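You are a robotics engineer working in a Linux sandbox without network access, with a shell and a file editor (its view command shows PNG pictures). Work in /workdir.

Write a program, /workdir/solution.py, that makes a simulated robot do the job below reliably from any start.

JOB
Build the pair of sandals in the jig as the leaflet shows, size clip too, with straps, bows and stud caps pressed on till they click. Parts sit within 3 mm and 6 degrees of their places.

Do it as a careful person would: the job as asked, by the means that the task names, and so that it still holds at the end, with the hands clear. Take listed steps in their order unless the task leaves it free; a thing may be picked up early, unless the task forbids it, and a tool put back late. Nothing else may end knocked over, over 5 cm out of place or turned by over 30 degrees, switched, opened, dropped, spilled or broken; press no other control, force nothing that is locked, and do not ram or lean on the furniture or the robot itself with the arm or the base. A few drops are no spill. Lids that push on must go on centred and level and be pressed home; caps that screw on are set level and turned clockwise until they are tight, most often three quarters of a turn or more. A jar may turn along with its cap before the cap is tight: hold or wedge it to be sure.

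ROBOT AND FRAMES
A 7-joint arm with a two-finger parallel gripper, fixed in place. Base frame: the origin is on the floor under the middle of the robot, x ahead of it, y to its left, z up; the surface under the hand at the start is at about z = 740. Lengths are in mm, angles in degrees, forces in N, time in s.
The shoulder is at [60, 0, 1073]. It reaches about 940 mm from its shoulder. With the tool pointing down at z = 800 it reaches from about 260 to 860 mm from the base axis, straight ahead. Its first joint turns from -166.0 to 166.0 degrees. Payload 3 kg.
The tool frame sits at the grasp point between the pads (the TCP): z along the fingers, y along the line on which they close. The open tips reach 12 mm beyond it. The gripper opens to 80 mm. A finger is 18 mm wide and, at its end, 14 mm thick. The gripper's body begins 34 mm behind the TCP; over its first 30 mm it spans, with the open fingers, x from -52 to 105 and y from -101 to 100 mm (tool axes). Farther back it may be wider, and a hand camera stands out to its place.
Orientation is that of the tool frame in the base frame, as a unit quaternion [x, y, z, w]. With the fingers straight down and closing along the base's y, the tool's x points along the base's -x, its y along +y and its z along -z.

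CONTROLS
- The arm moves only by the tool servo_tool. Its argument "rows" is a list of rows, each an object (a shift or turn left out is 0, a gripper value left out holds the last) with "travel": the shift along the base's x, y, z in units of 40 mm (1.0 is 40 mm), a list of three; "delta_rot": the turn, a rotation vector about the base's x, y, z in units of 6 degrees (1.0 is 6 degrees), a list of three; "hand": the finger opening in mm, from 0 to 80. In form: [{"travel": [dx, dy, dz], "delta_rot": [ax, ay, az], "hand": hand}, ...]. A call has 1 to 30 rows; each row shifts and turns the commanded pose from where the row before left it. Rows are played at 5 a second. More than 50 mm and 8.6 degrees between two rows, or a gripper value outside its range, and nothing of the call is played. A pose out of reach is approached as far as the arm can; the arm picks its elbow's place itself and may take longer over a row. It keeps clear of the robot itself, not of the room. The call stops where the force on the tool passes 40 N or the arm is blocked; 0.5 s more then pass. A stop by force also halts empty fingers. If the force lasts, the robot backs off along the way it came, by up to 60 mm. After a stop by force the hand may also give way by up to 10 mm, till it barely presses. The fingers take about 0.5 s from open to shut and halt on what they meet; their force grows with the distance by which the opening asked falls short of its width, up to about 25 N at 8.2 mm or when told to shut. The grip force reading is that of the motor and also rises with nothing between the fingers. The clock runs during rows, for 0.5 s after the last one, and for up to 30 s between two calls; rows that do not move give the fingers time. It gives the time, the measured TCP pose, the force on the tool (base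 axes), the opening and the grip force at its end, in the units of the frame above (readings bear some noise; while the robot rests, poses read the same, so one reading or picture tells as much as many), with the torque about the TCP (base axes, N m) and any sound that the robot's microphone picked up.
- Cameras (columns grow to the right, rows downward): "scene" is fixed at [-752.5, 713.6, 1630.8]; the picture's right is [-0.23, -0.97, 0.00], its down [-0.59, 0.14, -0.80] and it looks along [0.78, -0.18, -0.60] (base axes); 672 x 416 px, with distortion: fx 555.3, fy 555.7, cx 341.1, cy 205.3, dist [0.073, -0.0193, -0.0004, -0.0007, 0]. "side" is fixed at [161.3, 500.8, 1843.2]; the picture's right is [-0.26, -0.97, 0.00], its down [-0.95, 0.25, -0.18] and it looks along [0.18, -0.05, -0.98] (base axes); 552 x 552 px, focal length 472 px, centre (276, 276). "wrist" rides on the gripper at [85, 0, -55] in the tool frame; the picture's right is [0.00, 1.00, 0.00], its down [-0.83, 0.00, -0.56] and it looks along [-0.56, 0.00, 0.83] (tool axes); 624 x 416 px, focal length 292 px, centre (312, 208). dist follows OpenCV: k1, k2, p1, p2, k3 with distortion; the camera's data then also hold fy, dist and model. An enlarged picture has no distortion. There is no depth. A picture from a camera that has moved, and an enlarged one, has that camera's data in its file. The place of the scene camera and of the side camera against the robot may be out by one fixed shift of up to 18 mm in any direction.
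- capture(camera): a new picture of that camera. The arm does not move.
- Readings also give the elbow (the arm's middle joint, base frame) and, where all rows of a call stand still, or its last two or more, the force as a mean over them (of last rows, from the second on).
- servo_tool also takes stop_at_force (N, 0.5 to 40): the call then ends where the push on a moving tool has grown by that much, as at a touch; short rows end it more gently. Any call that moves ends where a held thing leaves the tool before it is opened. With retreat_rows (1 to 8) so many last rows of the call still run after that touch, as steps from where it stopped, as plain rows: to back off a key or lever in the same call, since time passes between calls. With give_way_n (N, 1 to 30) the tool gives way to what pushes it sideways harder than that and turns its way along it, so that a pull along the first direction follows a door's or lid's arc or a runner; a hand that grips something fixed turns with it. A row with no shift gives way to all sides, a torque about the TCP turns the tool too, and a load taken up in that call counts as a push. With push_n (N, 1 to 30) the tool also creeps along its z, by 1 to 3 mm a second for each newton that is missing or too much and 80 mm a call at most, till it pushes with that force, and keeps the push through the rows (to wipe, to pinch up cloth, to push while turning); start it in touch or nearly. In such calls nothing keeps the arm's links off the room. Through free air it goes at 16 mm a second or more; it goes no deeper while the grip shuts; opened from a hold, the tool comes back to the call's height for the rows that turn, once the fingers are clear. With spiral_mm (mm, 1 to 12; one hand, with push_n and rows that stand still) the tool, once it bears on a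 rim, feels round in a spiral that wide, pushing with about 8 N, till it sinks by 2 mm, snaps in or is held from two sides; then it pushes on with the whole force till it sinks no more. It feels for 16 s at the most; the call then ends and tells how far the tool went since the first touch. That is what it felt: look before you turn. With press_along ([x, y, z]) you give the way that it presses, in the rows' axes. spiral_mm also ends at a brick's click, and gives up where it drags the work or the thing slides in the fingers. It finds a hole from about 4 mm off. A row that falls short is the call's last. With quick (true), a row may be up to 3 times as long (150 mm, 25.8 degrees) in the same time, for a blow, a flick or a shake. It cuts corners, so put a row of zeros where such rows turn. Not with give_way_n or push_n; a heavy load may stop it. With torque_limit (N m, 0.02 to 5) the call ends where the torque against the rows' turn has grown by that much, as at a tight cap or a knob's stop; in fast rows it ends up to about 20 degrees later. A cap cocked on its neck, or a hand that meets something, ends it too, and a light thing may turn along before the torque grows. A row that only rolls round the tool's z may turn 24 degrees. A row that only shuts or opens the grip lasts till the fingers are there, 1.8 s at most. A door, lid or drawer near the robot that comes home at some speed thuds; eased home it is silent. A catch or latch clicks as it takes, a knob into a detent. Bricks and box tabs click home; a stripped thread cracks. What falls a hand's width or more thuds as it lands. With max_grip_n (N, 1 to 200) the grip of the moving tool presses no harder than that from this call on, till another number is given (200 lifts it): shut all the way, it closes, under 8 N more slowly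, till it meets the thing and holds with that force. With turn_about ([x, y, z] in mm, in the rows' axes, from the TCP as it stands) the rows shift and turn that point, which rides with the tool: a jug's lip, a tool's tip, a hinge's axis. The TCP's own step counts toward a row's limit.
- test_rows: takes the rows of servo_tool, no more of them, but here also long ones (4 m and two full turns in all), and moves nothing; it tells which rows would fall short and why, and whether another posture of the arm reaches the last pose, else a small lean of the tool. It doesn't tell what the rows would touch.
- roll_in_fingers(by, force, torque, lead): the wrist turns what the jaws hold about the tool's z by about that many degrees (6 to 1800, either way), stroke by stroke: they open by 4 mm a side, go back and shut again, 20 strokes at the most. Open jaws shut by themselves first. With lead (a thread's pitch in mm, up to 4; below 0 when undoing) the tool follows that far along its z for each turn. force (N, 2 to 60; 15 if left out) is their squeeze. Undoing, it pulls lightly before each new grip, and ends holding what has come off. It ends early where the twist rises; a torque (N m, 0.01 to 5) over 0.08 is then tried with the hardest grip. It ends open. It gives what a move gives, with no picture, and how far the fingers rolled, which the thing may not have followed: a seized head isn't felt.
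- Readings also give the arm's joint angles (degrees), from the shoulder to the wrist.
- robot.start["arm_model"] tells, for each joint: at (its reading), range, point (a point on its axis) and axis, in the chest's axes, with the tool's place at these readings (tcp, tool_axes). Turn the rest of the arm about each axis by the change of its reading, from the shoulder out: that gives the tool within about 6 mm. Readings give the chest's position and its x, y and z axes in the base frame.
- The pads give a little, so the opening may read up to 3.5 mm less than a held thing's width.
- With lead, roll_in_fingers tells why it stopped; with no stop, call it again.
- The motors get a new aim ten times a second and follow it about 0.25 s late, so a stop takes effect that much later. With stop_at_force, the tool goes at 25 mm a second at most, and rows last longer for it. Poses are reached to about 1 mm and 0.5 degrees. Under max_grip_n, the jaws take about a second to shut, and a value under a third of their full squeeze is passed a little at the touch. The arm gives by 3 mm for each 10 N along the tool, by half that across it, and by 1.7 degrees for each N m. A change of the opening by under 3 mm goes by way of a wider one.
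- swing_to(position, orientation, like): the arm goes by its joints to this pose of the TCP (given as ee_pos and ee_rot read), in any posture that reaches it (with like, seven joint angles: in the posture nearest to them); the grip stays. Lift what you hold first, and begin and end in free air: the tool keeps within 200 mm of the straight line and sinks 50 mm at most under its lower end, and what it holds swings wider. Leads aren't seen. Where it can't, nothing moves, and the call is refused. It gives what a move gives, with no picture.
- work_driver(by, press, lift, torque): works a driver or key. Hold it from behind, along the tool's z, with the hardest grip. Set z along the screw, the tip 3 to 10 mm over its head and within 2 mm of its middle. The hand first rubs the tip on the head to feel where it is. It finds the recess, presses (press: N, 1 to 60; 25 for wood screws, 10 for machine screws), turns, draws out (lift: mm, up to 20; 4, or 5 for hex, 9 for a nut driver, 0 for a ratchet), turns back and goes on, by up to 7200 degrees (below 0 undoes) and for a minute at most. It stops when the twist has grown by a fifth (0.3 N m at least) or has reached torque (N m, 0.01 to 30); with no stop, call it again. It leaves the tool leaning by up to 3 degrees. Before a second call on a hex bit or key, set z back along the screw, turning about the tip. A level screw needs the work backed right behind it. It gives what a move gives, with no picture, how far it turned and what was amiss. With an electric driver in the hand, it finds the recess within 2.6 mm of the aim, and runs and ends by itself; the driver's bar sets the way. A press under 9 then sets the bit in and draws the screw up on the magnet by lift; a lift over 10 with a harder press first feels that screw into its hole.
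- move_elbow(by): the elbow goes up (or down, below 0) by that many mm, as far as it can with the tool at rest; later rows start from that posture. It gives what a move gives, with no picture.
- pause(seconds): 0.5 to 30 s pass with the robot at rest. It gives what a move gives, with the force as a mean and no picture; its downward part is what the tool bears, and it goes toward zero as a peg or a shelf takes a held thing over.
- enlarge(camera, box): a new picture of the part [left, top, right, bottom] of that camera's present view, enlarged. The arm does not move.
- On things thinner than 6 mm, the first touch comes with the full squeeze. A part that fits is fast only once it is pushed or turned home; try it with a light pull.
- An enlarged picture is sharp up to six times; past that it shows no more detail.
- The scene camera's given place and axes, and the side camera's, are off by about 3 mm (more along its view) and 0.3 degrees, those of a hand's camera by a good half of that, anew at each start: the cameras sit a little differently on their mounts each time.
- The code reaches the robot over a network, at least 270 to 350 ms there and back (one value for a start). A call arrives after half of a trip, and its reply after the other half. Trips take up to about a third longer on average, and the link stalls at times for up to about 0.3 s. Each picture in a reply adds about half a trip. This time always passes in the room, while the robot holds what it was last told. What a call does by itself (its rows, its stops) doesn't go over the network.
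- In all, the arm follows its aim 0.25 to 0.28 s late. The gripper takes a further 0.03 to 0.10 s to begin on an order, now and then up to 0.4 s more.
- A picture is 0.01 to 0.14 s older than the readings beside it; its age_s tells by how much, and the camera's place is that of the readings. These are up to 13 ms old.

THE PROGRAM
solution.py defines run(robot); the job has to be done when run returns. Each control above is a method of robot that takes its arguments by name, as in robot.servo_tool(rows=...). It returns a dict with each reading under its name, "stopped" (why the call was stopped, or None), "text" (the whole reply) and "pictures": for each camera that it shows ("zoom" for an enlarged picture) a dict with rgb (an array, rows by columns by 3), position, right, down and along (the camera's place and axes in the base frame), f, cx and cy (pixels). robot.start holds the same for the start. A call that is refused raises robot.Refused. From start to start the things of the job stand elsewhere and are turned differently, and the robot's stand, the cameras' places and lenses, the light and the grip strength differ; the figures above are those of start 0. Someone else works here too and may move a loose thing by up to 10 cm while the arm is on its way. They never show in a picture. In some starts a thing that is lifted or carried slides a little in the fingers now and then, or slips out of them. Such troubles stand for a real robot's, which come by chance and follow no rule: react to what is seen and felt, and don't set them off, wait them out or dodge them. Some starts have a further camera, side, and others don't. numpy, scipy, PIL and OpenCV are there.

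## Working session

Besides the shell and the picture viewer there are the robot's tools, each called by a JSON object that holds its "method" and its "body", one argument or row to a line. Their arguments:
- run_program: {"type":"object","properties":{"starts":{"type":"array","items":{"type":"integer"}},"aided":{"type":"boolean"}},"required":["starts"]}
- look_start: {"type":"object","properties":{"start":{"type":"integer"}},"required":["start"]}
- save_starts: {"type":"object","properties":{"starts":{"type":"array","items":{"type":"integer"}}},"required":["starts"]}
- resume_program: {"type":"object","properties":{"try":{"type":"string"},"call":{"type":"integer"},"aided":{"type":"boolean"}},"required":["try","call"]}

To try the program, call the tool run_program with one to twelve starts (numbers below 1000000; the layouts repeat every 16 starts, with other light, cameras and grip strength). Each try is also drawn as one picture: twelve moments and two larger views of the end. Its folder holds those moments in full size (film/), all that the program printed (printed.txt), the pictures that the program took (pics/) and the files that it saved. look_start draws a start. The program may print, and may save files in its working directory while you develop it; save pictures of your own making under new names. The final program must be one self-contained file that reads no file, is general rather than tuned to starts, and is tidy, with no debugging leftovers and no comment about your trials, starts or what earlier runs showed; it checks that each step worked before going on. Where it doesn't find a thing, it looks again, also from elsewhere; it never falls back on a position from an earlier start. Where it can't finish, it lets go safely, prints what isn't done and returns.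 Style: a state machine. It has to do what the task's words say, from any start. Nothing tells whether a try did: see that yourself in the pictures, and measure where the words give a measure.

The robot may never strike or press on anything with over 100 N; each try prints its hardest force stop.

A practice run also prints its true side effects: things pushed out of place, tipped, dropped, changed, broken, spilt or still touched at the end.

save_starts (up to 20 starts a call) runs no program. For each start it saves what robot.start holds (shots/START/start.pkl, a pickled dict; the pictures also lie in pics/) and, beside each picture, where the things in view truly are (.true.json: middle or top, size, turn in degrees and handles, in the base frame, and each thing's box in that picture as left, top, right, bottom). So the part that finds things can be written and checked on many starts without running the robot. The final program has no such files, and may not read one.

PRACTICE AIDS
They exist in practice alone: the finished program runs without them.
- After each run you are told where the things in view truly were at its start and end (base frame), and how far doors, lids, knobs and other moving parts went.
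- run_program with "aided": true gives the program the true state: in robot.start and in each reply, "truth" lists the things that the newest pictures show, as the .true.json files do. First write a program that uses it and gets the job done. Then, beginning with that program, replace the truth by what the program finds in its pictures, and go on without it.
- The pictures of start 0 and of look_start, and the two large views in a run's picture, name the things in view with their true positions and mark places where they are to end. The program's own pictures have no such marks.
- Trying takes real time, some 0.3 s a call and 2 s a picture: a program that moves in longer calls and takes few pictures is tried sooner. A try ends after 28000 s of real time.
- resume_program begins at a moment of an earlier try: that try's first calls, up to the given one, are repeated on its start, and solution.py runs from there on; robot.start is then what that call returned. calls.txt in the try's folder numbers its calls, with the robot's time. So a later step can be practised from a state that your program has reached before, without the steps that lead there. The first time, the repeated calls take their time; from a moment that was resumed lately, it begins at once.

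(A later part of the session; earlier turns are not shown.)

```bash
cd /workdir && cat src/d_hand.py
```

```text
# ---------------------------------------------------------------- the hand

class Trouble(Exception):
    """A move did not go as it should."""


class Blocked(Trouble):
    """The hand, or what it holds, came down on something."""


class Hand:
    """Moves the tool and takes pictures; poses are kept in the frame of the hand camera's readings."""

    STILL = {'travel': [0, 0, 0]}
    GIVE = np.array([.15, .15, .4])  # mm for each newton

    def __init__(self, robot):
        self.robot, self.eye, self.arm = robot, Eye(), Arm(robot.start)
        self.offset, self.twist, self.pictures = np.zeros(3), np.zeros(3), 0
        self.held_width, self.snaps, self.pops, self.popped_at = None, 0, 0, np.zeros(3)
        self.note(robot.start)
        self.lens = self.register(robot.start['pictures']['wrist'])

    def note(self, reading):
        self.reading, self.opening = reading, reading['grip_width']
        self.measured = pose(reading['ee_pos'], Rotation.from_quat(reading['ee_rot']).as_matrix())
        self.frame = pose(self.offset) @ about(self.measured[:3, 3], turn(*self.twist)) @ self.measured

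    def listen(self, reply):
        """Counts the parts that are heard to click home and to come loose."""
        sounds = str(reply.get('heard'))
        self.snaps += sounds.count('snap')
        self.pops += sounds.count('pop')
        if 'pop' in sounds:
            self.popped_at = self.frame[:3, 3]
        return reply

    def register(self, picture):
        view = View(picture, self.eye, self.opening)
        self.pictures += 1
        gain = max(1 / self.pictures, .12)
        self.offset += gain * (view.tool[:3, 3] - self.measured[:3, 3] - self.offset)
        self.twist += gain * (turn_between(self.measured, view.tool) - self.twist)
        self.frame = view.tool
        return view

    def look(self, point=None, radius=None):
        """A picture; of just the surroundings of a point, if one is given."""
        size = self.lens.size
        middle, half = size / 2, size / 2
        if point is not None:
            local = apply(inv(self.frame @ CAMERA @ self.eye.mount), point)
            depth = max(local[2], 20)
            half = half * np.clip(self.lens.focal * radius * norm(local) / depth ** 2 / half[1], 1 / 6, 1)
            middle = np.clip(local[:2] / depth * self.lens.focal + self.lens.middle, half, size - half)
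        frame = np.round(np.r_[middle - half, middle + half]).astype(int).tolist()
        return self.register(self.listen(self.robot.enlarge(camera='wrist', box=frame))['pictures']['zoom'])

    def play(self, rows, **options):
        self.note(self.listen(self.robot.servo_tool(rows=rows, **options)))
        if self.held_width and self.opening < .5 * self.held_width:
            self.held_width = None
            raise Trouble('the part slipped from the fingers')
        return self.reading['stopped']

    def rows(self, frames):
        """Rows from the present pose through the frames, in whole millimetres as the arm takes them."""
        frames = np.array([self.frame, *frames])
        steps = np.diff(np.round(frames[:, :3, 3] - frames[0, :3, 3]), axis=0)
        return [{'travel': (step / 40).tolist(), 'delta_rot': (angle / 6).tolist()}
                for step, angle in zip(steps, turn_between(frames[:-1], frames[1:]))]

    def follow(self, corners, step=38., guard=None):
        """Goes straight from pose to pose. With a guard, tells whether that much force ended the move."""
        frames = [self.frame]
        for corner in corners:
            start = frames[-1]
            travel, angle = corner[:3, 3] - start[:3, 3], turn_between(start, corner)
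            count = int(np.ceil(max(norm(travel) / step, norm(angle) / 7.5, 1)))
            share = np.arange(1, count + 1)[:, None] / count
            frames += list(pose(share * travel) @ about(start[:3, 3], turn(*(share * angle).T)) @ start)
        frames = frames[1:] + frames[-1:]
        for first in range(0, len(frames), 30):
            if not self.near(frames[first], 46, 8.5):
                raise Trouble('the arm fell short')
            if self.play(self.rows(frames[first:first + 30]), **({'stop_at_force': guard} if guard else {})):
                if guard:
                    return True
                self.play([self.STILL] * 2)
                raise Trouble('the arm was stopped')
        return False

    def near(self, goal, distance, angle):
        return (abs(goal[:3, 3] - self.frame[:3, 3]).max() < distance
                and abs(turn_between(self.frame, goal)).max() < angle)

    def settle(self, goal):
        """Comes as near to a pose close by as the arm's steps allow."""
        for attempt in range(3):
            if self.near(goal, .55 + .12 * attempt, .3 + .08 * attempt):
                break
            self.follow([goal], 10)
        if not self.near(goal, 2, 1.5):
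            raise Trouble('the arm fell short')

    def travel(self, goal, terrain, load=None):
        """Goes up, over everything and down to the goal."""
        path = self.arm.sweep(self.frame, goal)
        floor = path[:, 2, 3] + terrain.lift_to_pass(path, load)
        line = np.linspace(max(path[0, 2, 3], floor[0]), max(path[-1, 2, 3], floor[-1]), len(path))
        heights = np.maximum(line, ndimage.maximum_filter1d(floor, 3))
        path[:, 2, 3] = np.minimum(np.maximum.accumulate(heights), np.maximum.accumulate(heights[::-1])[::-1])
        rise = [path[0]] * 2 if path[0, 2, 3] > self.frame[2, 3] + 1 else []
        self.follow([*rise, *path[1:]])
        if not self.near(path[-1], 12, 6):
            raise Trouble('the arm fell short')
        self.raise_elbow()
        if path[-1, 2, 3] > goal[2, 3] + 1 and self.follow([goal], 5, guard=6):
            raise Blocked('something is in the way')

    def raise_elbow(self):
        """Brings the elbow back up if it has wandered to one side."""
        sideways = unit(np.cross(UP, self.arm.posture(self.frame).wrist[:3, 3] - self.arm.shoulder))
        if abs(sideways @ (self.reading['elbow'] - self.arm.shoulder)) > 90:
            self.note(self.listen(self.robot.move_elbow(by=100)))

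    def close_in(self, goal):
        """Creeps to a pose close by, and tells whether it got there before meeting anything."""
        for _ in range(3):
            if self.follow([goal], 1, guard=5) or self.near(goal, 1.3, 1):
                break
        return self.near(goal, 2.2, 1.5)

    def can_reach(self, goal):
        """Asks the robot whether it gets to the goal by way of a pose above it."""
        path = self.arm.sweep(shift(z=max(goal[2, 3] + 70 - self.frame[2, 3], 0)) @ self.frame, shift(z=70) @ goal)
        path = path[np.unique(np.linspace(0, len(path) - 1, 12).astype(int))]
        try:
            return 'would fall short' not in self.robot.test_rows(rows=self.rows([*path, goal]))
        except self.robot.Refused:
            return False

    def spread(self, opening):
        self.held_width = None
        if abs(opening - self.opening) > 3:
            self.play([{'hand': float(opening)}, self.STILL])

    def pinch(self, width):
        """Shuts the fingers and tells whether something of that width is between them."""
        self.play([{'hand': 0}, self.STILL, self.STILL])
        self.held_width = width if -4 < self.opening - width < 2.5 else None
        return bool(self.held_width)

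    def at_height(self, z):
        return shift(z=z - self.frame[2, 3]) @ self.frame

    def push(self, force, circling=False):
        """Pushes down evenly, if need be circling till the part sinks, then takes the push off."""
        options = {'spiral_mm': 3, 'stop_at_force': 20} if circling else {}
        self.play([self.STILL] * (3 if circling else 6), push_n=force, press_along=[0, 0, -1], **options)
        felt = np.array(self.reading['wrist_force'])
        if norm(felt) > 3:
            self.play([{'travel': (felt * self.GIVE / 40).tolist()}, self.STILL])

    def rise(self, height, step=12., guard=None):
        return self.follow([pose(way_out(self.frame) * height) @ self.frame], step, guard)

    def aiming(self, camera, bearing, pitch):
        """Tool poses that put the camera at a place; a pitch of 34 degrees has it look straight down."""
        tools = turn(z=bearing) @ DOWN @ turn(y=pitch)
        return pose(camera - apply(tools, CAMERA[:3, 3])) @ tools

    def within_reach(self, tool):
        """The pose, drawn toward easy reach as far as is needed."""
        offset = (tool[:3, 3] - self.arm.shoulder) * (1, 1, 0)
        tools = pose(np.outer(np.linspace(0, 1, 30), 500 * unit(offset) - offset)) @ tool
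        return tools[np.argmax(self.arm.strain(tools) < 4)]

    def viewpoints(self, point, radius, count, terrain, variant=0):
        """Tool poses that show a point well, from directions as different as can be."""
        distance = 165 + .8 * radius + 15 * (variant % 3)
        around, slant, pitch, spin = grid(np.arange(0, 360, 30) + 11 * variant, (12, 24, 36, 46), (-12, 0, 15, 30),
                                          (-70, -35, 0, 35, 70))
        bearing = self.arm.bearing(point)
        sights = (turn(z=bearing + around) @ turn(y=slant))[:, :3, 2]
        tools = self.aiming(point + distance * sights, bearing + spin, pitch)
        x, y, z = apply(inv(tools @ CAMERA), point).T
        margin = radius / distance
        costs = self.arm.strain(tools) + ((slant - 34) / 10) ** 2 + abs(spin) / 50 + pitch ** 2 / 900
        good = np.isfinite(costs) & (abs(x / z) < 1 - margin) & (y / z > margin - .68) & (y / z < .25 - .7 * margin)
        good[good] = terrain.lift_to_pass(tools[good]) < 0
        tools, sights = tools[good], sights[good]
        costs = costs[good] + 6 * terrain.hides(point, point + distance * sights)
        chosen = []
        for _ in range(min(count, len(tools))):
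            last = chosen[-1] if chosen else self.frame
            best = np.argmin(costs + norm(turn_between(tools, last), axis=1) / 60)
            chosen.append(tools[best])
            costs = costs + 14 * np.exp(-(norm(sights - sights[best], axis=1) / .7) ** 2)
        return chosen
```

```bash
cd /workdir && cat src/a_shapes.py
```

```text
"""Builds the pair of sandals in the jig, in the leaflet's order.

The hand camera finds the jig, is calibrated on it and then finds the parts by
fitting their outlines. Each part is gripped in a way that suits both where it
lies and where it goes (or is laid down and gripped anew), measured in the
fingers, pressed home under a force guard and checked by ear and by eye.

Lengths are in mm, angles in degrees, forces in N. Poses are 4 x 4 matrices.
"""
from collections import namedtuple
from dataclasses import dataclass
from enum import Enum, auto
from functools import cached_property
from typing import NamedTuple

import cv2
import numpy as np
from numpy.linalg import inv, norm
from scipy import ndimage
from scipy.spatial import ConvexHull
from scipy.spatial.transform import Rotation

# ---------------------------------------------------------------- poses

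UP = np.array([0., 0., 1.])
LEFT, RIGHT = -1, 1


def pose(position=(0, 0, 0), rotation=np.eye(3)):
    position, rotation = np.asarray(position, float), np.asarray(rotation, float)
    out = np.zeros(np.broadcast_shapes(position.shape[:-1], rotation.shape[:-2]) + (4, 4))
    out[..., :3, :3], out[..., :3, 3], out[..., 3, 3] = rotation, position, 1
    return out


def shift(x=0., y=0., z=0.):
    return pose(np.stack(np.broadcast_arrays(x, y, z), -1))


def turn(x=0., y=0., z=0.):
    """The pose, or poses, of a rotation vector."""
    vector = np.stack(np.broadcast_arrays(x, y, z), -1).astype(float)
    matrix = Rotation.from_rotvec(vector.reshape(-1, 3), degrees=True).as_matrix()
    return pose(rotation=matrix.reshape(vector.shape + (3,)))


def turn_between(start, end):
    """The rotation vector, in base axes, that takes one pose to the other."""
    return Rotation.from_matrix(end[..., :3, :3] @ np.swapaxes(start[..., :3, :3], -1, -2)).as_rotvec(degrees=True)


def tipping(start, end):
    """The shortest rotation vector that takes one direction to the other."""
    axis = np.cross(start, end)
    return unit(axis) * np.degrees(np.arctan2(norm(axis, axis=-1), dot(start, end)))[..., None]


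def about(point, rotation):
    return pose(point) @ rotation @ pose(-np.asarray(point))


def apply(frame, points):
    """One point or a list of points, under one pose or many."""
    points = np.asarray(points, float)
    if points.ndim == 1:
        return frame[..., :3, :3] @ points + frame[..., :3, 3]
    return points @ np.swapaxes(frame[..., :3, :3], -1, -2) + frame[..., None, :3, 3]


def unit(vectors):
    return vectors / np.maximum(norm(vectors, axis=-1, keepdims=True), 1e-9)


def dot(a, b):
    return (a * b).sum(-1)


def wrap(angle, low=-180.):
    return (angle - low) % 360 + low


def grid(*axes):
    """All combinations of the given values, one flat array for each axis."""
    return [g.ravel() for g in np.meshgrid(*axes, indexing='ij')]


def spread_out(points, count):
    """So many of the points, as far from each other as can be."""
    gap = norm(points - points.mean(0), axis=1)
    chosen = []
    for _ in range(min(count, len(points))):
        chosen.append(points[gap.argmax()])
        gap = np.minimum(gap if len(chosen) > 1 else np.inf, norm(points - chosen[-1], axis=1))
    return np.array(chosen)


DOWN = turn(y=180)

# ---------------------------------------------------------------- shapes
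# A shape is a union of convex solids, each given by its corners. Its origin is at
# its foot as built in, with x across the sandal and y toward the toe.

SOLE_ROWS = np.array([  # y, least x, greatest x of the left sole
    (-79.9, -2.8, 2.8), (-79.2, -5.8, 5.8), (-77.8, -9.5, 9.5), (-75.7, -13.3, 13.3), (-73, -16.5, 16.5),
    (-70, -19, 19), (-66, -21.4, 21.4), (-61, -23.3, 23.3), (-56, -24.4, 24.4), (-45, -25.1, 25.1),
    (-32, -25.3, 25), (-21, -25.2, 24.7), (-12, -25.6, 24.7), (-5, -26.8, 25), (4, -28.2, 26.2),
    (14, -29.1, 28), (23, -29.4, 29.6), (30, -29.1, 29.8), (37, -27.9, 29.8), (44, -26, 29.6),
    (51, -22.7, 28.8), (57, -18.8, 27.6), (62, -14.5, 25.8), (66, -10.4, 23.5), (69.5, -6.1, 20.6),
    (72, -2.1, 17.6), (73.7, 1.9, 14.3), (74.5, 4.8, 11.5)])
SLOTS = {'toe': (22.8, 32.5), 'instep': (18.5, -4.5), 'heel': (18., -42.5)}
PIN_Y = 57.5
JIG_HALF, JIG_TOP = 98.05, 15.
POCKET = {side: shift(48 * side, 2.5, 12) for side in (LEFT, RIGHT)}
BAND = 3.


def box(x0, x1, y0, y1, z0, z1):
    return np.column_stack(grid((x0, x1), (y0, y1), (z0, z1))).astype(float)


def circle(radius, x=0., y=0., corners=20):
    angle = np.arange(corners) * 2 * np.pi / corners
    return np.c_[x + radius * np.cos(angle), y + radius * np.sin(angle)]


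def oblong(half_x, half_y, x=0., y=0.):
    return np.array([(-1, -1), (1, -1), (1, 1), (-1, 1)]) * (half_x, half_y) + (x, y)


def prism(polygon, *levels, axis=2):
    return np.vstack([np.insert(np.asarray(polygon, float), axis, level, axis=1) for level in levels])


def lathe(profile, y=0.):
    return np.vstack([prism(circle(radius, 0, y), z) for radius, z in profile])


def mirrored(solids, by=(-1, 1, 1)):
    return solids + [solid * by for solid in solids]


def ribbon(path, low, high, axis):
    """A band along a flat path, one solid for each stretch."""
    path = np.array(path, float)
    side = unit(np.diff(path, axis=0))[:, ::-1] * (1, -1) * BAND / 2
    following = np.r_[side[1:], side[-1:]]
    return [prism([a - n, a + n, b - n, b + n, b - m, b + m], low, high, axis=axis)
            for a, b, n, m in zip(path, path[1:], side, following)]


def tab(x):
    return np.r_[prism(oblong(1.5, 5, x), 1.8, 14), prism(oblong(.63, 3.8, x), 0)]


def skin(solids, spacing):
    """Points all over the surface of the solids, their corners among them."""
    points = [np.vstack(solids)]
    for solid in solids:
        for a, b, c in solid[ConvexHull(solid).simplices]:
            s, t = grid(*(np.linspace(0, 1, int(2 * norm(end - a) / spacing) + 2) for end in (b, c)))
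            points.append((a + np.outer(s, b - a) + np.outer(t, c - a))[s + t <= 1])
    points = np.vstack(points)
    return points[np.unique(np.round(points / spacing), axis=0, return_index=True)[1]]


def sole_outline(side, rows=SOLE_ROWS):
    """Counter-clockwise outline of a sole, or of a stretch of it."""
    outline = np.r_[rows[:, [2, 0]], rows[::-1, [1, 0]]]
    return outline if side == LEFT else outline[::-1] * (-1, 1)


class Hold(NamedTuple):
    """Where the pads may pinch a shape."""
    spin: float  # 90 to close along the shape's x, 0 along its y
    point: tuple
    width: float
    cost: float = 0.
    seats: bool = True  # whether it is firm enough to press the part home
    skew: float = 0.  # how far askew they may come onto a thin wall, which then swings round between them
    gap: float = 1.3  # how far the fingertips stay off what is under them

    @property
    def opening(self):
        return self.width + 10 + self.skew / 2


class Shape:
    """The model of one kind of thing: its look, its ways to rest and its places to be held."""

    def __init__(self, name, colour, solids, pits=(), rims=(), brinks=(), socket=False, holds=(), rests=(), spins=(0,),
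                 side=None, shoulders=0.):
        self.name, self.colour, self.solids, self.holds, self.side = name, colour, solids, holds, side
        self.shoulders = shoulders  # how far apart the fingertips are to press on it from above
        self.rests = np.array([np.eye(4), *rests])
        self.twins = turn(z=np.array(spins))
        self.corners = np.vstack(solids)
        self.centre = (self.corners.min(0) + self.corners.max(0)) / 2
        self.radius = norm(self.corners - self.centre, axis=1).max()
        self.small = self.radius < 25
        inner = np.vstack([s + np.clip(.6 * (s.mean(0) - s), -1.5, 1.5) for s in solids])
        self.probes = [(colour, spread_out(inner, 36))]
        if pits:
            self.probes.append(('pit', np.repeat([pit.mean(0) for pit in pits], 4, axis=0)))
        self.creases = self.creases_of([] if rims else solids)
        self.rims = self.rims_of([prism(circle(2.8)[::-1], 0)] if socket else pits or rims)
        self.rim_colour, self.rim_face = colour if rims else 'pit', -UP if socket else UP
        self.brinks = self.rims_of(brinks)
        self.skin = skin(solids, max(3., self.radius / 12))

    @cached_property
    def planes(self):
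        return [np.unique(ConvexHull(solid).equations.round(6), axis=0) for solid in self.solids]

    @cached_property
    def fine_skin(self):
        """Points close together, just under the surface."""
        return skin([solid + .06 * (solid.mean(0) - solid) for solid in self.solids], self.radius / 9)

    @staticmethod
    def creases_of(solids):
        """Both ends and both face normals of each edge."""
        creases = [np.zeros((0, 4, 3))]
        for solid in solids:
            hull = ConvexHull(solid)
            normal = hull.equations[:, :3]
            for k in range(3):
                other = hull.neighbors[:, k]
                real = (other > np.arange(len(other))) & (dot(normal, normal[other]) < .99999)
                ends = solid[np.delete(hull.simplices, k, axis=1)]
                creases.append(np.concatenate([ends, normal[:, None], normal[other, None]], 1)[real])
        return np.concatenate(creases)

    @staticmethod
    def rims_of(loops):
        """Both ends and the outward direction of each edge of flat loops that have the face on their left."""
        rims = [np.zeros((0, 3, 3))]
        for loop in loops:
            end = np.roll(loop, -1, axis=0)
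            rims.append(np.stack([loop, end, np.cross(unit(end - loop), UP)], 1))
        return np.concatenate(rims)

    def middle(self, frame):
        return apply(frame, self.centre)

    def bottom(self, frame):
        return apply(frame, self.corners)[..., 2].min(-1)

    def placed(self, frame):
        return [apply(frame, solid) for solid in self.solids]

    def levelled(self, frame):
        """The pose of a sole without a slight list to one side, which the fingers need not follow."""
        listing = tipping(frame[:3, 0], unit(frame[:3, 0] * (1, 1, 0)))
        return about(frame[:3, 3], turn(*listing)) @ frame if self.side and norm(listing) < 9 else frame

    def twin_nearest(self, frame, other):
        """Of the poses that look like this one, the one that is turned most like the other."""
        twins = frame @ self.twins
        return twins[norm(turn_between(twins, other), axis=1).argmin()]

    def apart(self, frame, other):
        """Distance and angle between two poses of the shape."""
        if len(self.twins) > 2:
            angle = norm(tipping(frame[:3, 2], other[:3, 2]))
        else:
            angle = norm(turn_between(self.twin_nearest(frame, other), other))
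        return norm(self.middle(frame) - self.middle(other)), angle


def make_sole(name, colour, thickness, side):
    cuts = [0, 10, 11, 12, 13, 14, 15, 16, len(SOLE_ROWS) - 1]
    solids = [prism(sole_outline(side, SOLE_ROWS[a:b + 1]), 0, thickness) for a, b in zip(cuts, cuts[1:])]
    pits = []
    if name == 'outsole':
        solids += [lathe([(2.5, thickness), (2.5, 22.7), (1.7, 23.5)], y) for y in (-PIN_Y, PIN_Y)]
    else:
        pits = [oblong(2, 5.5, sign * x, y) for x, y in SLOTS.values() for sign in (-1, 1)]
        pits += [circle(2.9, 0, y, 12) for y in (-PIN_Y, PIN_Y)]
    holds = [Hold(90, (x * side, y, min(np.ceil(thickness) - 1.5, 8)), width, cost, seats, gap=.6)
             for x, y, width, cost, seats in ((.3, -20, 50, 0, True), (0, -40, 50.2, 6, True), (-.2, 24, 59, 6, False))]
    return Shape(name, colour, solids, [prism(pit[::-1], thickness) for pit in pits],
                 brinks=[prism(sole_outline(side), thickness)], holds=holds, side=side)


def make_arch(name, path, width, boss, stud_top, waist, shoulders):
    top = path[-1][1]
    solids = mirrored([tab(path[0][0])] + ribbon(path, -width / 2, width / 2, axis=1))
    solids.append(lathe([(boss, top), (boss, stud_top - 4.1)]))
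    solids.append(lathe([(2.5, stud_top - 4.1), (2.5, stud_top - .8), (1.7, stud_top)]))
    across = 2 * max(x for x, _ in path) + BAND
    holds = [Hold(90, (0, 0, waist), across), Hold(0, (0, 0, top), width, 1)]
    holds += [Hold(0, (sign * path[-4][0], 0, path[-4][1]), width, 6) for sign in (-1, 1)]
    return Shape(name, 'black', solids, holds=holds, rests=[turn(x=88)], spins=(0, 180), shoulders=shoulders)


def make_heel_strap():
    leg = ribbon([(18, 14), (18, 16.9), (21, 24.9), (22.5, 33), (22.5, 39)], -7, 7, axis=1)
    band = ribbon([(22.5, 7), (22.5, -23.4), (21.1, -28.8), (16.5, -33.8), (10.7, -36), (0, -36)], 39, 50.8, axis=2)
    holds = [Hold(90, (0, -1, 43), 48), Hold(90, (0, -14, 45), 48, 3)]
    holds += [Hold(90, (x, -1, 43), BAND, 8, False, 30) for x in (-22.5, 22.5)]
    shape = Shape('heel strap', 'black', mirrored([tab(18)] + leg + band), holds=holds, shoulders=34)
    shape.rests = np.array([turn(x=49.06), turn(x=180), turn(x=-90), turn(y=90), turn(y=-90)])
    return shape


def make_bow():
    outer = np.array([(4, 3.7), (14.2, 7.5), (15.3, 7.05), (15.8, 6)])
    inner = np.array([(4, 2.9), (14.2, 6.7), (15, 6)])
    wing = np.vstack(mirrored([prism(outer, 1.1, 7.9), prism(inner, .3, 8.7)], (1, -1, 1)))
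    knot = lathe([(5.84, 0), (5.84, 9.34), (5.42, 10.32), (4.44, 10.74)])
    holds = [Hold(90, (0, 0, 5.5), 31.6), Hold(0, (0, 0, 5.5), 11.7, 4)]
    holds += [Hold(spin, (0, 0, 5.5), width, 8, False) for spin, width in ((65, 33.7), (115, 33.7), (45, 31.6), (135, 31.6))]
    return Shape('bow', 'magenta', mirrored([wing]) + [knot], socket=True, holds=holds,
                 rests=[turn(x=90), turn(x=180)], spins=(0, 180))


def make_cap():
    dome = lathe([(7, 0), (7, 8.2), (6, 9.25), (4.5, 10.4), (2.3, 11.3)])
    return Shape('stud cap', 'gold', [dome], socket=True, holds=[Hold(90, (0, 0, 5.5), 14)],
                 rests=[turn(x=90), turn(x=180)], spins=range(0, 360, 20))


def make_clip():
    leg = np.r_[box(-6, 6, 2.08, 5.5, 1.2, 10.4), box(-6, 6, 2.88, 5.5, 0, 0)]
    back = np.r_[box(-6, 6, -5.5, 5.5, 10.4, 13.4), box(-5.3, 5.3, -4.8, 4.8, 14.1, 14.1)]
    holds = [Hold(0, (0, 0, 8), 11), Hold(90, (0, 0, 8), 12, 2)]
    holds += [Hold(spin, (0, 0, 8), 16, 8, False) for spin in (47, 133)]
    return Shape('size clip', 'gold', mirrored([leg], (1, -1, 1)) + [back], holds=holds,
                 rests=[turn(x=90), turn(y=90), turn(x=180)], spins=(0, 180))


def make_jig():
    rims = [prism(oblong(JIG_HALF, JIG_HALF), JIG_TOP)]
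    for side, pocket in POCKET.items():
        outline = sole_outline(side)
        outward = unit(np.roll(outline, -1, 0) - np.roll(outline, 1, 0))[:, ::-1] * (1, -1)
        rims.append(prism((outline + .8 * outward + pocket[:2, 3])[::-1], JIG_TOP))
    return Shape('jig', 'teal', [prism(oblong(JIG_HALF, JIG_HALF), 0, JIG_TOP)], rims=rims)


JIG = make_jig()
OUTSOLE, MIDSOLE, FOOTBED = ({side: make_sole(*kind, side) for side in (LEFT, RIGHT)}
                             for kind in (('outsole', 'white', 6.4), ('midsole', 'cork', 12), ('footbed', 'rose', 5)))
TOE_STRAP = make_arch('toe strap', [(22.8, 14), (22.8, 17.9), (25.28, 22.3), (25.1, 26.4), (23, 30.2), (19.1, 33.4),
                                    (13.7, 35.85), (7.14, 37.4), (0, 37.9)], 16, 7, 44.3, 24, 37)
INSTEP_STRAP = make_arch('instep strap', [(18.5, 14), (18.5, 17.8), (21.15, 25.1), (21.1, 31.1), (20.25, 35.6),
                                          (18, 40.5), (15.35, 43.6), (11.66, 46.65), (5.95, 49.1), (0, 49.8)],
                         14, 6, 56.2, 28, 22)
HEEL_STRAP, BOW, CAP, CLIP = make_heel_strap(), make_bow(), make_cap(), make_clip()

Step = namedtuple('Step', 'shape side host seat depth clicks')
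Step.__doc__ = 'A part, the part that takes it, its seat in that part and how deep it goes in.'


def leaflet_steps():
    def pair(make):
        return [make(side) for side in (LEFT, RIGHT)]

    def strap(shape, slot):
        return pair(lambda s: Step(shape, s, FOOTBED[s], shift(0, SLOTS[slot][1], -9), 14, True))

    return (pair(lambda s: Step(OUTSOLE[s], s, JIG, POCKET[s], 3, False))
            + pair(lambda s: Step(MIDSOLE[s], s, OUTSOLE[s], shift(z=7), 16.5, False))
            + pair(lambda s: Step(FOOTBED[s], s, MIDSOLE[s], shift(z=12), 4.5, False))
            + strap(TOE_STRAP, 'toe') + strap(INSTEP_STRAP, 'instep') + strap(HEEL_STRAP, 'heel')
            + pair(lambda s: Step(BOW, s, TOE_STRAP, shift(z=40.2), 4.2, True))
            + pair(lambda s: Step(CAP, s, INSTEP_STRAP, shift(z=52.2), 4.2, True))
            + [Step(CLIP, LEFT, HEEL_STRAP, shift(0, -36, 40.4), 10.4, False)])


STEPS = leaflet_steps()
FAMILIES = [list(OUTSOLE.values()), list(MIDSOLE.values()), list(FOOTBED.values()),
            [TOE_STRAP, INSTEP_STRAP, HEEL_STRAP], [BOW], [CAP, CLIP]]


def family_of(shape):
    """The shapes that this one may be mistaken for."""
    return next(family for family in FAMILIES if shape in family)


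def finger_solids(opening):
    """Both fingers in the tool frame."""
    pad = np.r_[box(-9, 9, 0, 14.5, -6, 10), box(-8, 8, 0, 13, 12.3, 12.3)]
    shank = np.r_[box(-9.5, 9.5, 6, 16, -6, -6), box(-11, 11, 4, 27, -36, -36)]
    return mirrored([pad + (0, opening / 2, 0), shank + (0, opening / 2, 0)], (1, -1, 1))


HAND_SOLIDS = [np.r_[box(-20, 20, -101, 101, -34, -34), box(-32, 32, -103, 103, -95, -95)],
               box(-52, -31, -25, 25, -100, -46), box(70, 105, -16, 16, -78, -42), box(25, 90, -14, 14, -100, -70),
               box(-45, 45, -103, 103, -150, -95), box(-55, 55, -55, 55, -265, -150)]
FOREARM_SOLIDS = [prism(circle(58), -130, 130, axis=1), prism(circle(65), -260, 0, axis=0)]  # x runs to the wrist
```

```bash
cd /workdir && cat src/z_debug.py; cat dev/mv.py; cat dev/o.sh; cat dev/s.sh; ls runs | tail -12
```

```text
# ======== debug wrapper (development only)
import pickle as _pk, time as _tm, traceback as _tb, os as _os
np.set_printoptions(suppress=True,precision=2,linewidth=200)
def _f(v,n=1): return ','.join('%g'%(round(float(x),n)+0.) for x in np.ravel(v))
def _ypr(T):
    import warnings
    with warnings.catch_warnings():
        warnings.simplefilter('ignore'); return Rotation.from_matrix(T[:3,:3]).as_euler('ZXY',degrees=True)
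def _p(T): return f'{_f(T[:3,3])}/{_f(_ypr(T))}'
def _d(T): return f'{_f(T[:3,3])}/{_f(turn_between(np.eye(4),T))}'
def _nm(sh): return sh.name[:4]+{-1:'L',1:'R',None:''}[sh.side]
_SH=[JIG]+[s for f in FAMILIES for s in f]
class _P(_pk.Pickler):
    def persistent_id(s,o):
        if isinstance(o,Shape): return ('shape',_SH.index(o))
        if isinstance(o,Bench): return ('bench',0)
        if isinstance(o,(Terrain,Planner)) or type(o).__name__=='Proxy': return ('none',0)
        if isinstance(o,np.ndarray) and o.size>5000: return ('none',0)
        if isinstance(o,type) and globals().get(o.__name__) is o and o.__module__==Shape.__module__: return ('class',o.__name__)
def _freeze(b):
    import io; f=io.BytesIO(); r=b.hand.reading; b.hand.reading=None
    try: _P(f).dump(b)
    finally: b.hand.reading=r
    return f.getvalue()
def _thaw(E,k):
    import io
    e=E[k]; bench=None
    if e['jig'] is not None:
        bench=Bench(e['jig']); B=[x for x in E[:k] if x['kind']=='bench']
        if B: bench.__dict__.update({a:(v.astype(np.float32) if getattr(v,'dtype',0)==np.float16 else v) for a,v in B[-1].items() if a not in('kind','call')})
    class U(_pk.Unpickler):
        def persistent_load(s,p): return _SH[p[1]] if p[0]=='shape' else bench if p[0]=='bench' else globals()[p[1]] if p[0]=='class' else None
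    return U(io.BytesIO(e['frozen'])).load()
def _load(d):
    E=[]; f=open(d+'/log.pkl','rb')
    while 1:
        try: E.append(_pk.load(f))
        except Exception: return E
RESUME=EXPERIMENT=None
def run(robot):
    global RESUME,EXPERIMENT
    cv2.setNumThreads(1)
    out=open('out.txt','w'); log=open('log.pkl','wb'); t0=_tm.time(); G=globals(); N=dict(call=0,view=0,truth=robot.start.get('truth'))
    def say(*a): print(*a,file=out); out.flush()
    G['say']=say
    def dump(kind,**k): _pk.dump(dict(kind=kind,call=N['call'],**k),log); log.flush()
    class Proxy:
        start=robot.start; Refused=robot.Refused
        def __getattr__(s,n):
            def f(**k):
                r=getattr(robot,n)(**k); N['call']+=1
                if r.get('truth') and n=='enlarge': N['truth']=r['truth']
                if n!='servo_tool' and r.get('heard'): say('    !! heard in',n,r['heard'])
                if n=='servo_tool':
                    known={'stops so far','stopped','text','clock','ee_pos','ee_rot','wrist_force','mean force','ft_torque','grip_width','grasp_force','joint angles','elbow',"joints allow a turn about the tool's z of",'chest position','chest axes','truth','pictures'}
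                    ex={a[:28]:str(b)[:110] for a,b in r.items() if a not in known and 'changed by as much' not in str(b) and b!='snap'}
                    if ex or norm(r['wrist_force'])>14: say('    c%d'%N['call'],'spiral '+' '.join(v[:38] for v in ex.values()) if 'spiral_mm' in k else ex,'F',_f(r['wrist_force']),'w',r['grip_width'])
                    dump('move',rows=k,read={a:b for a,b in r.items() if a not in('pictures','truth','text')})
                if n=='move_elbow': say('    elbow',N['call'],_f(N['q'],0),'->',_f(r['joint angles'],0),_f(r['elbow'],0),r['stopped'])
                if 'joint angles' in r: N['q']=r['joint angles']+r['elbow']
                if n=='test_rows' and 'would fall short' in r: say('    test_rows',r['would fall short'].split('(',1)[-1][:90])
                return r
            return f
    def wrap_(cls,name,after=None,before=None):
        f=getattr(cls,name)
        def g(s,*a,**k):
            x=before(s,*a,**k) if before else None
            r=f(s,*a,**k)
            if after: after(s,r,x,*a,**k)
            return r
        setattr(cls,name,g)
    def tr(b,shape,T):
        if not N['truth']: return ''
        c=shape.middle(T)-b.hand.offset; t=min(N['truth'],key=lambda t:norm(t['centre']-c)+1000*(shape.name not in t['name'])); d=t['centre']-c
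        return f"TRUTH d={_f(d)} yaw {t['yaw']} tilt {t['tilt']}" if (norm(d)>2.2 or abs(t['tilt']-norm(tipping(UP,T[:3,2])))>4) and not(shape is CAP and norm(d)>40) else ''
    for st in State:
        if st is State.DONE: continue
        def before(s,st=st):
            if st is not State.CHOOSE: say(f"[c{N['call']} v{N['view']}] {st.name}",*([s.step and describe(s.step),'|',s.part and s.part.shape.name,'try',s.tries,f'{_tm.time()-t0:.0f}s'] if st is State.LOCATE else []))
            dump('state',name=st.name,frozen=_freeze(s),jig=s.bench and s.bench.jig,mount=s.hand.eye.mount,colour=s.hand.eye.table_colour,view=N['view'],offset=s.hand.offset); R.clear(); N.pop('m',0)
        def after(s,r,x,st=st):
            if st is State.CALIBRATE: say('  jig',_p(s.bench.jig),'mount',_p(s.hand.eye.mount),s.hand.eye.table_colour)
            if st is State.SURVEY:
                say('  '+' '.join(f'{_nm(p.shape)}({_f(apply(s.bench.to_jig,p.middle),0)})'+(f't{norm(tipping(UP,p.frame[:3,2])):.0f}' if p.frame[2,2]<.98 else '') for p in s.loose),'NO LEAFLET'*(s.bench.leaflet is None))
                dump('bench',**{a:(v.astype(np.float16) if getattr(v,'dtype',0)==np.float32 else v) for a,v in s.bench.__dict__.items() if a not in 'xy'})
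            if st is State.LOCATE: say('  ->',_nm(s.part.shape),_p(s.bench.to_jig@s.part.frame),N.pop('m',''),tr(s,s.part.shape,s.part.frame))
        wrap_(Builder,st.name.lower(),after,before)
    def seen(s,v,x,pic):
        dump('view',n=N['view'],pic={k:(cv2.imencode('.png',a)[1] if k=='rgb' else a) for k,a in pic.items()},opening=s.opening,truth=N['truth']); N['view']+=1
    wrap_(Hand,'register',seen)
    wrap_(Search,'match',lambda s,r,x,sh,*a:N.__setitem__('m',(N.get('m','') if len(s.views)<6 else '')+(f' {_nm(sh)}:{r.score:.2f}' if len(s.views)<6 else '')))
    def chosen(s,r,x,*a):
        g=r[0]; say('  grip',g and (f'cost {g.cost:.0f} spin {g.hold.spin} pad {_f(apply(inv(g.grasp),g.hold.point)[::2],0)} lean {norm(tipping(-UP,g.tool[:3,2])):.0f} strain {s.arm.strain(g.tool):.0f}'),'' if r[1] else 'VIA','%.0fs'%(_tm.time()-x))
    wrap_(Planner,'choose',chosen,lambda *a:_tm.time())
    _ref=G['refine']; R=[]
    def refine_(*a,**k):
        m=_ref(*a,**k); R.append(m); del R[:-30]; return m
    G['refine']=refine_
    def inh(s,r,x,*a):
        sh=s.part.shape; d,t=sh.middle(s.in_hand)-sh.middle(x),turn_between(x,s.in_hand); q=tr(s,sh,s.hand.frame@s.in_hand); best=max([m.score for m in R]+[0])
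        if q or best<.4 or norm(d)>1.2 or norm(t)>2.5: say(f"  v{N['view']-1} in hand {R[0].score:.2f}/{best:.2f} moved {_f(d)}/{_f(t)} w",s.hand.opening,q)
        dump('inhand',view=N['view']-1,before=x,after=s.in_hand,shape=_SH.index(sh),score=best)
    wrap_(Builder,'measure_in_hand',inh,lambda s,*a:(R.clear(),s.in_hand)[1])
    def off(s): T=s.hand.frame@s.in_hand; return _d(inv(s.part.shape.twin_nearest(s.seat(s.step),T))@T)
    G['off']=off
    def pressed(s,r,x,*a): say(f'  press {r}',f'{s.hand.snaps}-{s.hand.pops}','aim',x,'end',off(s))
    wrap_(Builder,'press_in',pressed,lambda s,*a:off(s)); wrap_(Builder,'set_on',pressed,lambda s,*a:off(s))
    def verified(s,r,x):
        o=[]
        for m in R:
            st=min((t for t in STEPS if t.shape is m.shape),key=lambda t:norm(s.seat(t)[:3,3]-m.frame[:3,3])); ref=s.bench.jig@POCKET[st.side]@shift(z=dict(o=0,m=7,f=19)[m.shape.name[0]]) if m.shape.side else s.seat(st); o.append(f'{_nm(m.shape)} {m.score:.2f} {_d(inv(ref)@m.frame)}')
        say('  seen',' | '.join(o[:1]+o[1:][-1:]))
    wrap_(Builder,'verify',verified)
    wrap_(Builder,'press_on',lambda s,r,x,p:say('  press_on',_nm(p.shape),_f(apply(inv(p.frame),s.hand.frame[:3,3])-(0,0,42)),f'{s.hand.snaps}-{s.hand.pops}'))
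    def report_(*w):
        say('!!',*w)
        if 'Not done' in w[0] or 'built' in w[0]: print(*w)
    G['report']=report_
    #EXTRA
    try:
        if RESUME:
            E=_load('/workdir/runs/'+RESUME[0]); k=[k for k,e in enumerate(E) if e['kind']=='state' and e['call']==RESUME[1]][RESUME[2] if len(RESUME)>2 else -1]
            dump('start',start=E[0]['start']); N['call']=RESUME[1]
            for x in [x for x in E[:k] if x['kind']=='bench'][-1:]: dump(**{a:v for a,v in x.items() if a!='call'})
            v=next(e for e in E if e['kind']=='view'); Proxy.start={**E[0]['start'],'pictures':{'wrist':{**v['pic'],'rgb':cv2.imdecode(v['pic']['rgb'],1)}}}
            b=Builder(Proxy()); old=_thaw(E,k); fresh=b.hand; fresh.__dict__.update({a:v for a,v in old.hand.__dict__.items() if a not in('robot','arm')})
            b.__dict__.update({a:v for a,v in old.__dict__.items() if a not in('robot','hand')}); T=fresh.frame; fresh.note(robot.start); fresh.frame=T
            EXPERIMENT(b,robot) if EXPERIMENT else b.run(State[E[k]['name']])
        else:
            dump('start',start={k:v for k,v in robot.start.items() if k!='pictures'})
            Builder(Proxy()).run(State.FIND_JIG)
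    except Exception: say(_tb.format_exc()); print(_tb.format_exc()[-600:])
    say('end %.0fs calls %d'%(_tm.time()-t0,N['call']))
from u import *
L=Log(sys.argv[1]); a,b=map(int,sys.argv[2:4]); J=inv(L.jig)
for e in L.E:
    if e['kind']=='move' and a<=e['call']<=b:
        r=e['read']; k=e['rows']; tot=np.sum([x.get('travel',[0,0,0]) for x in k['rows']],0)*40
        print('c%d'%e['call'],len(k['rows']),_f(J[:3,:3]@tot),{a:b for a,b in k.items() if a not in('rows','press_along')},'->',_f(apply(J,r['ee_pos'])),'F',_f(J[:3,:3]@r['wrist_force']),'w',r['grip_width'],r.get('heard') or '','STOP'*bool(r['stopped']),'M',_f(J[:3,:3]@r['ft_torque'],2),'t',r['clock'])
#!/bin/bash
# o.sh run pattern before after [max]
grep -v "\] \(PICK\|CARRY\|INSERT\)$" /workdir/runs/$1/out.txt | grep -m${5:-1} -B$3 -A$4 -- "$2" | cut -c1-${W:-190}
#!/bin/bash
# summary of anomalies
for r in "$@"; do echo "== $r"; awk '/^\[c/{c=$1$2} /LOCATE/{w=$4" "$5} /!!|press False|stops so far|pop|thud|leant|Traceback|Error|^end|passed its limit/{print c,w":",$0}' /workdir/runs/$r/out.txt | cut -c1-${W:-150} | head -${N:-14}; done
020_start31
020_start39
021_start31
022_start31
023_start32
023_start34
023_start35
023_start38
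023_start43
023_start45
023_start46
023_start47
```

```bash
cd /workdir && grep -v "\] \(PICK\|CARRY\)$" runs/023_start46/out.txt | cut -c1-170 | sed -n 1,150p
```

```text
[c0 v1] FIND_JIG
[c3 v2] CALIBRATE
  jig 227.2,536.5,739.6/-45,0,0 mount -1.4,0.6,2.4/0.2,0.2,0.4 [138. 139. 122.]
[c25 v11] SURVEY
  outsL(179,-124,32) outsR(-194,-76,31) midsR(268,-124,26) midsL(-283,-78,26) footR(-374,-80,22) footL(359,-125,23) heel(319,187,8)t49 heel(-56,92,15)t33 toe (-73,-156,22
[c48 v21] LOCATE left outsole | heel strap try 1 85s
  -> heel -59.1,118.4,2.1/5.4,32.4,0  toe :0.17 inst:0.18 heel:0.76 
  grip cost 1 spin 90 pad 0,4 lean 23 strain 0 VIA 1s
[c68 v25] LAY_DOWN
[c80 v27] LOCATE left outsole | outsole try 2 118s
  -> outsL 178.4,-121.2,20.3/-0.1,-0.1,-0.2  outsL:0.86 outsR:0.59 
  grip cost 9 spin 90 pad -1,11 lean 5 strain 2  0s
[c104 v32] INSERT
  v32 in hand 0.64/0.85 moved 1.2,0,0.1/0,-0.2,0.1 w 48.8 
  press True 0-0 aim -0.2,-0.2,7.3/0.1,-0.1,0 end -0.5,-0.2,-0.2/0.1,-0.1,0
[c111 v33] VERIFY
  seen outsL 0.82 -0.9,1,0.3/-0.1,-0.1,-0.3
[c116 v35] LOCATE right outsole | outsole try 0 149s
  -> outsR -193.5,-73.2,19.9/1.2,-0.1,-0.1  outsL:0.52 outsR:0.69 
  grip cost 6 spin 90 pad 0,10 lean 0 strain 0  1s
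  v39 in hand 0.59/0.69 moved 1.5,-0.3,0.3/0,-0.3,0 w 49.5 
[c139 v40] INSERT
  v40 in hand 0.84/0.85 moved -1.5,0.2,-0.4/0.1,0.3,-0.1 w 49.5 
    c145 spiral [0.1, -2.9, -1.3] it sank and bears again, or is held fr F -1.1,0.9,0.6 w 49.5
  press False 0-0 aim -1,-0.4,5.8/0.1,0.2,-0.2 end 1.3,-3,1.6/0.5,0.6,-0.9
  press True 0-0 aim 0.2,-0.3,6.4/-0.2,0.1,0.1 end 0.5,-0.2,0.7/0.1,0.2,0
[c153 v42] VERIFY
  seen outsR 0.88 0.1,-0.4,0.1/0,-0.3,0.4
[c158 v44] LOCATE left midsole | midsole try 0 189s
  -> midsL -283.7,-75.2,20/1.3,0,-0.1  midsL:0.82 midsR:0.73 
  grip cost 1 spin 90 pad 0,5 lean 0 strain 0  1s
[c181 v49] INSERT
  press True 0-0 aim 0.1,-0.6,20.6/-0.5,0,0.1 end 0.7,-0.7,1.1/-0.3,-0.1,0.1
[c188 v50] VERIFY
  seen midsL 0.89 -1,0.6,-0.2/0,-0.1,-0.3
[c193 v52] LOCATE right midsole | midsole try 0 225s
  -> midsR 268.8,-121.7,20.4/-0.2,0,0  midsL:0.73 midsR:0.82 
  grip cost 2 spin 90 pad 0,6 lean 10 strain 0  1s
[c216 v57] INSERT
    c222 spiral [-0.1, 0.0, -15.9] it sank and bears again, or is held fr F -0.1,-0.2,0.2 w 49.0
  press True 0-0 aim -1.2,0.3,20.6/-0.2,-0.2,0.1 end -1,0.4,0.1/-0.1,0.2,0.2
[c224 v58] VERIFY
  seen midsR 0.86 -0.8,0.1,0.2/0,-0.1,0.5
[c229 v60] LOCATE left footbed | footbed try 0 265s
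  -> footL 358.8,-122.1,20.2/-0.2,0,0  footL:0.94 footR:0.82 
  grip cost 9 spin 90 pad -1,10 lean 10 strain 0  1s
[c251 v65] INSERT
    c256 spiral [0.7, -4.4, -3.9] it sank and bears again, or is held fr F -1.8,0.5,1.5 w 48.9
  press True 0-0 aim -0.7,0.3,8/-0.1,0.1,-0.1 end 2.5,-1.5,-0.1/0.1,0.6,0.4
[c258 v66] VERIFY
  seen footL 0.88 1.6,-1.1,0.5/0,-0.1,0
[c263 v68] LOCATE right footbed | footbed try 0 311s
  -> footR -373.5,-77.3,20.2/1.3,0,-0.1  footL:0.81 footR:0.93 
  grip cost 4 spin 90 pad 0,9 lean 0 strain 0  1s
[c283 v73] INSERT
    c289 spiral [0.5, -2.4, -3.3] it sank and bears again, or is held fr F -1.1,2,0.7 w 48.5
  press True 0-0 aim 0.7,0.5,7.7/-0.1,0.6,-0.1 end 2.6,-0.8,0.2/0.1,0.3,-1
[c291 v74] VERIFY
  seen footR 0.89 1.5,-0.3,0.3/0,-0.2,-0.1
[c296 v76] LOCATE left toe strap | bow try 0 352s
  -> bow 128,104.5,0.1/9.1,0,0.2  bow:0.82 
[c302 v79] LOCATE left toe strap | stud cap try 1 357s
  -> size 66.4,113.8,-0.1/171.8,-0.1,-0.1  stud:0.63 size:0.96 
[c308 v82] LOCATE left toe strap | stud cap try 2 364s
  -> stud -123.3,15.2,0.4/37.8,-0.1,0  stud:0.94 size:0.47 
[c314 v85] LOCATE left toe strap | toe strap try 3 373s
  -> toe  -73.5,-156.1,0.6/19.1,0.1,-0.1  toe :0.77 inst:0.00 heel:0.12 
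  grip cost 1 spin 90 pad 0,6 lean 5 strain 0  1s
[c336 v90] INSERT
    c342 spiral [-0.1, 0.4, -0.7] it sank and bears again, or is held fr F 0.4,1.3,0.7 w 52.5
  press True 1-0 aim 0,0.1,17.6/0.4,0,0.2 end -0.1,-0.7,0.1/-0.2,-0.3,0
[c344 v91] VERIFY
  seen footL 0.90 1.5,-0.7,0.1/0.1,-0.1,0 | toe  0.74 0.1,-0.4,0.4/-0.7,-0.5,0
[c349 v93] LOCATE right toe strap | toe strap try 0 408s
  -> toe  390.2,19.4,0.1/102.2,-0.1,0.1  toe :0.80 inst:0.11 heel:0.15 
  grip cost 1 spin 90 pad 0,6 lean 0 strain 1  1s
  v97 in hand 0.23/0.24 moved 0,0,0/0,0,0 w 52.6 
[c369 v98] INSERT
  press True 2-0 aim 0.3,0.2,17.5/-0.1,0,0.1 end -0.7,1,0.4/-0.1,0,0.1
    c375 {'heard': 'pop'} F -0.3,0.6,-0.4 w 63.4
[c376 v99] VERIFY
  seen footR 0.88 1.5,0.1,-0.1/0,-0.1,-0.1 | toe  0.76 -0.3,-0.3,0/-1,0.1,0.1
[c381 v101] PRESS_HOME
    c388 {'heard': 'pop'} F -0.4,0,0.1 w 36.9
  press_on toe  0.7,-0.2,35.2 3-2
  press_on toe  0.1,-1.3,33.8 3-2
  press_on toe  0.9,-0.1,34.4 4-2
[c405 v101] VERIFY
  seen footR 0.87 1.4,0.2,-0.1/0,-0.1,-0.1 | toe  0.66 -0.6,-0.1,0.2/-0.5,-0.3,0
[c410 v103] VERIFY
  seen footL 0.89 1.2,-0.9,0/0,-0.1,0 | toe  0.67 0.2,-0.1,0.3/-0.2,-0.4,0.1
[c414 v105] LOCATE left instep strap | instep strap try 0 468s
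  -> inst -261.2,124.6,6/16.9,0,0  toe :0.24 inst:0.55 heel:0.13 
  grip cost 2 spin 90 pad 0,4 lean 15 strain 2  1s
  v109 in hand 0.51/0.72 moved -2.1,-0.3,0.3/0,0.5,-0.6 w 44.3 
[c437 v110] INSERT
  v110 in hand 0.70/0.76 moved 2,-0.1,-0.6/0.1,-0.4,0.4 w 44.3 
    c443 spiral [0.3, 0.0, -12.0] it sank and bears again, or is held fr F -0.8,-0.1,0.5 w 44.3
  press True 5-2 aim 0.4,-0.1,17.9/-0.1,0.2,0 end 0.7,-1,0.4/0.2,-0.3,-0.4
[c445 v111] VERIFY
  seen footL 0.86 0.2,0.4,0.2/0.1,-0.1,0.3 | inst 0.59 0,-0.5,0.3/-1,0.1,-0.1
[c450 v113] LOCATE right instep strap | instep strap try 0 509s
  -> inst 235.5,56.6,5.7/179.5,0.1,0  toe :0.23 inst:0.52 heel:0.11 
  grip cost 1 spin 90 pad 0,4 lean 0 strain 0  1s
[c472 v118] INSERT
    c477 spiral [-1.9, 0.5, -13.9] pop it sank and bears again, or is held fr F -0.1,0.2,0.1 w 44.6
  press True 6-3 aim 0.2,0.1,17.8/-0.3,0.2,0.3 end 1.1,1,0.1/-0.7,-0.2,0.3
    c480 {'heard': 'pop'} F 0.2,0.7,-0.3 w 55.3
[c481 v119] VERIFY
  seen footR 0.85 1.3,-0.7,0/0,-0.1,-0.1 | inst 0.58 -0.7,-0.3,0.2/-1,0.4,0.1
[c486 v121] PRESS_HOME
  press_on inst 0.2,0.4,46.5 7-4
    c503 {'heard': 'pop'} F 0,-0.1,-0.8 w 36.9
    c505 {'heard': 'pop'} F 1,0.7,-0.4 w 36.9
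  press_on toe  -2.3,-0.8,36.4 9-6
  press_on inst -0.9,-1.6,48.9 9-6
  press_on toe  -1.6,-0.3,34.1 9-6
    c531 {'heard': 'pop'} F 0,0.1,-0.1 w 21.9
    c534 {'heard': 'pop'} F -0.6,0.6,0 w 21.9
  press_on inst 1.3,-1.4,47.6 10-8
  press_on toe  -0.2,-1.9,36.8 11-8
  press_on inst 1.7,-0.6,48.5 11-8
  press_on toe  0.9,0.2,34.5 11-8
[c560 v121] VERIFY
  seen footR 0.85 1.1,-0.6,0.2/0,0,-0.1 | inst 0.63 -0.7,0.2,0.5/-0.3,0,0.3
[c565 v123] VERIFY
  seen footL 0.82 -0.4,0.7,-0.3/-0.1,0,0.6 | inst 0.65 0.2,0.4,0.3/0.1,-0.3,0.5
[c569 v125] LOCATE left heel strap | heel strap try 0 662s
  -> heel -351.9,-192,2.9/65.2,49.1,0  toe :0.17 inst:0.30 heel:0.75 
  grip cost 8 spin 90 pad -2,7 lean 9 strain 0  1s
[c592 v130] INSERT
    c597 spiral [0.1, -0.3, -0.7] it sank and bears again, or is held fr F 0.5,-1.4,0.7 w 47.6
  press True 12-8 aim 0.2,-0.1,18.5/0.1,-0.3,-0.1 end -0.3,0.7,0.1/-0.1,-0.1,-0.3
[c599 v131] VERIFY
  seen footL 0.76 -0.4,1.5,0.4/0.1,-0.1,0.3 | heel 0.79 0,0.2,0.6/0,-0.1,0.2
[c604 v133] LOCATE right heel strap | heel strap try 0 714s
  -> heel 304.6,212.5,2.8/30.5,49,0  toe :0.19 inst:0.11 heel:0.80 
  grip cost 4 spin 90 pad 0,4 lean 24 strain 2  1s
    elbow 615 10,44,29,110,-10,13,-37,319,88,1251 -> 34,39,8,108,34,17,-69 276,157,1265 None
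[c625 v138] INSERT
    c629 spiral [0.7, -0.4, -0.7] it sank and bears again, or is held fr F -0.4,-0.5,-0.9 w 47.5
  press True 13-8 aim -0.8,0,17.9/0,-0.2,0 end -0.1,1.3,0.3/-0.1,0.8,0
[c631 v139] VERIFY
  seen footR 0.74 1.1,0.7,0/0.1,0,0.1 | heel 0.77 0.1,0,0.3/-0.1,-0.2,-0.1
[c636 v141] LOCATE left bow | bow try 0 765s
  -> bow 127.9,104.5,0.3/9.1,0,0.1  bow:0.88 
  grip cost 12 spin 65 pad 4,8 lean 0 strain 0 VIA 2s
[c655 v145] LAY_DOWN
[c665 v147] LOCATE left bow | bow try 1 808s
  -> bow -178.9,-178.4,0.3/99.8,0,0  bow:0.88 
```

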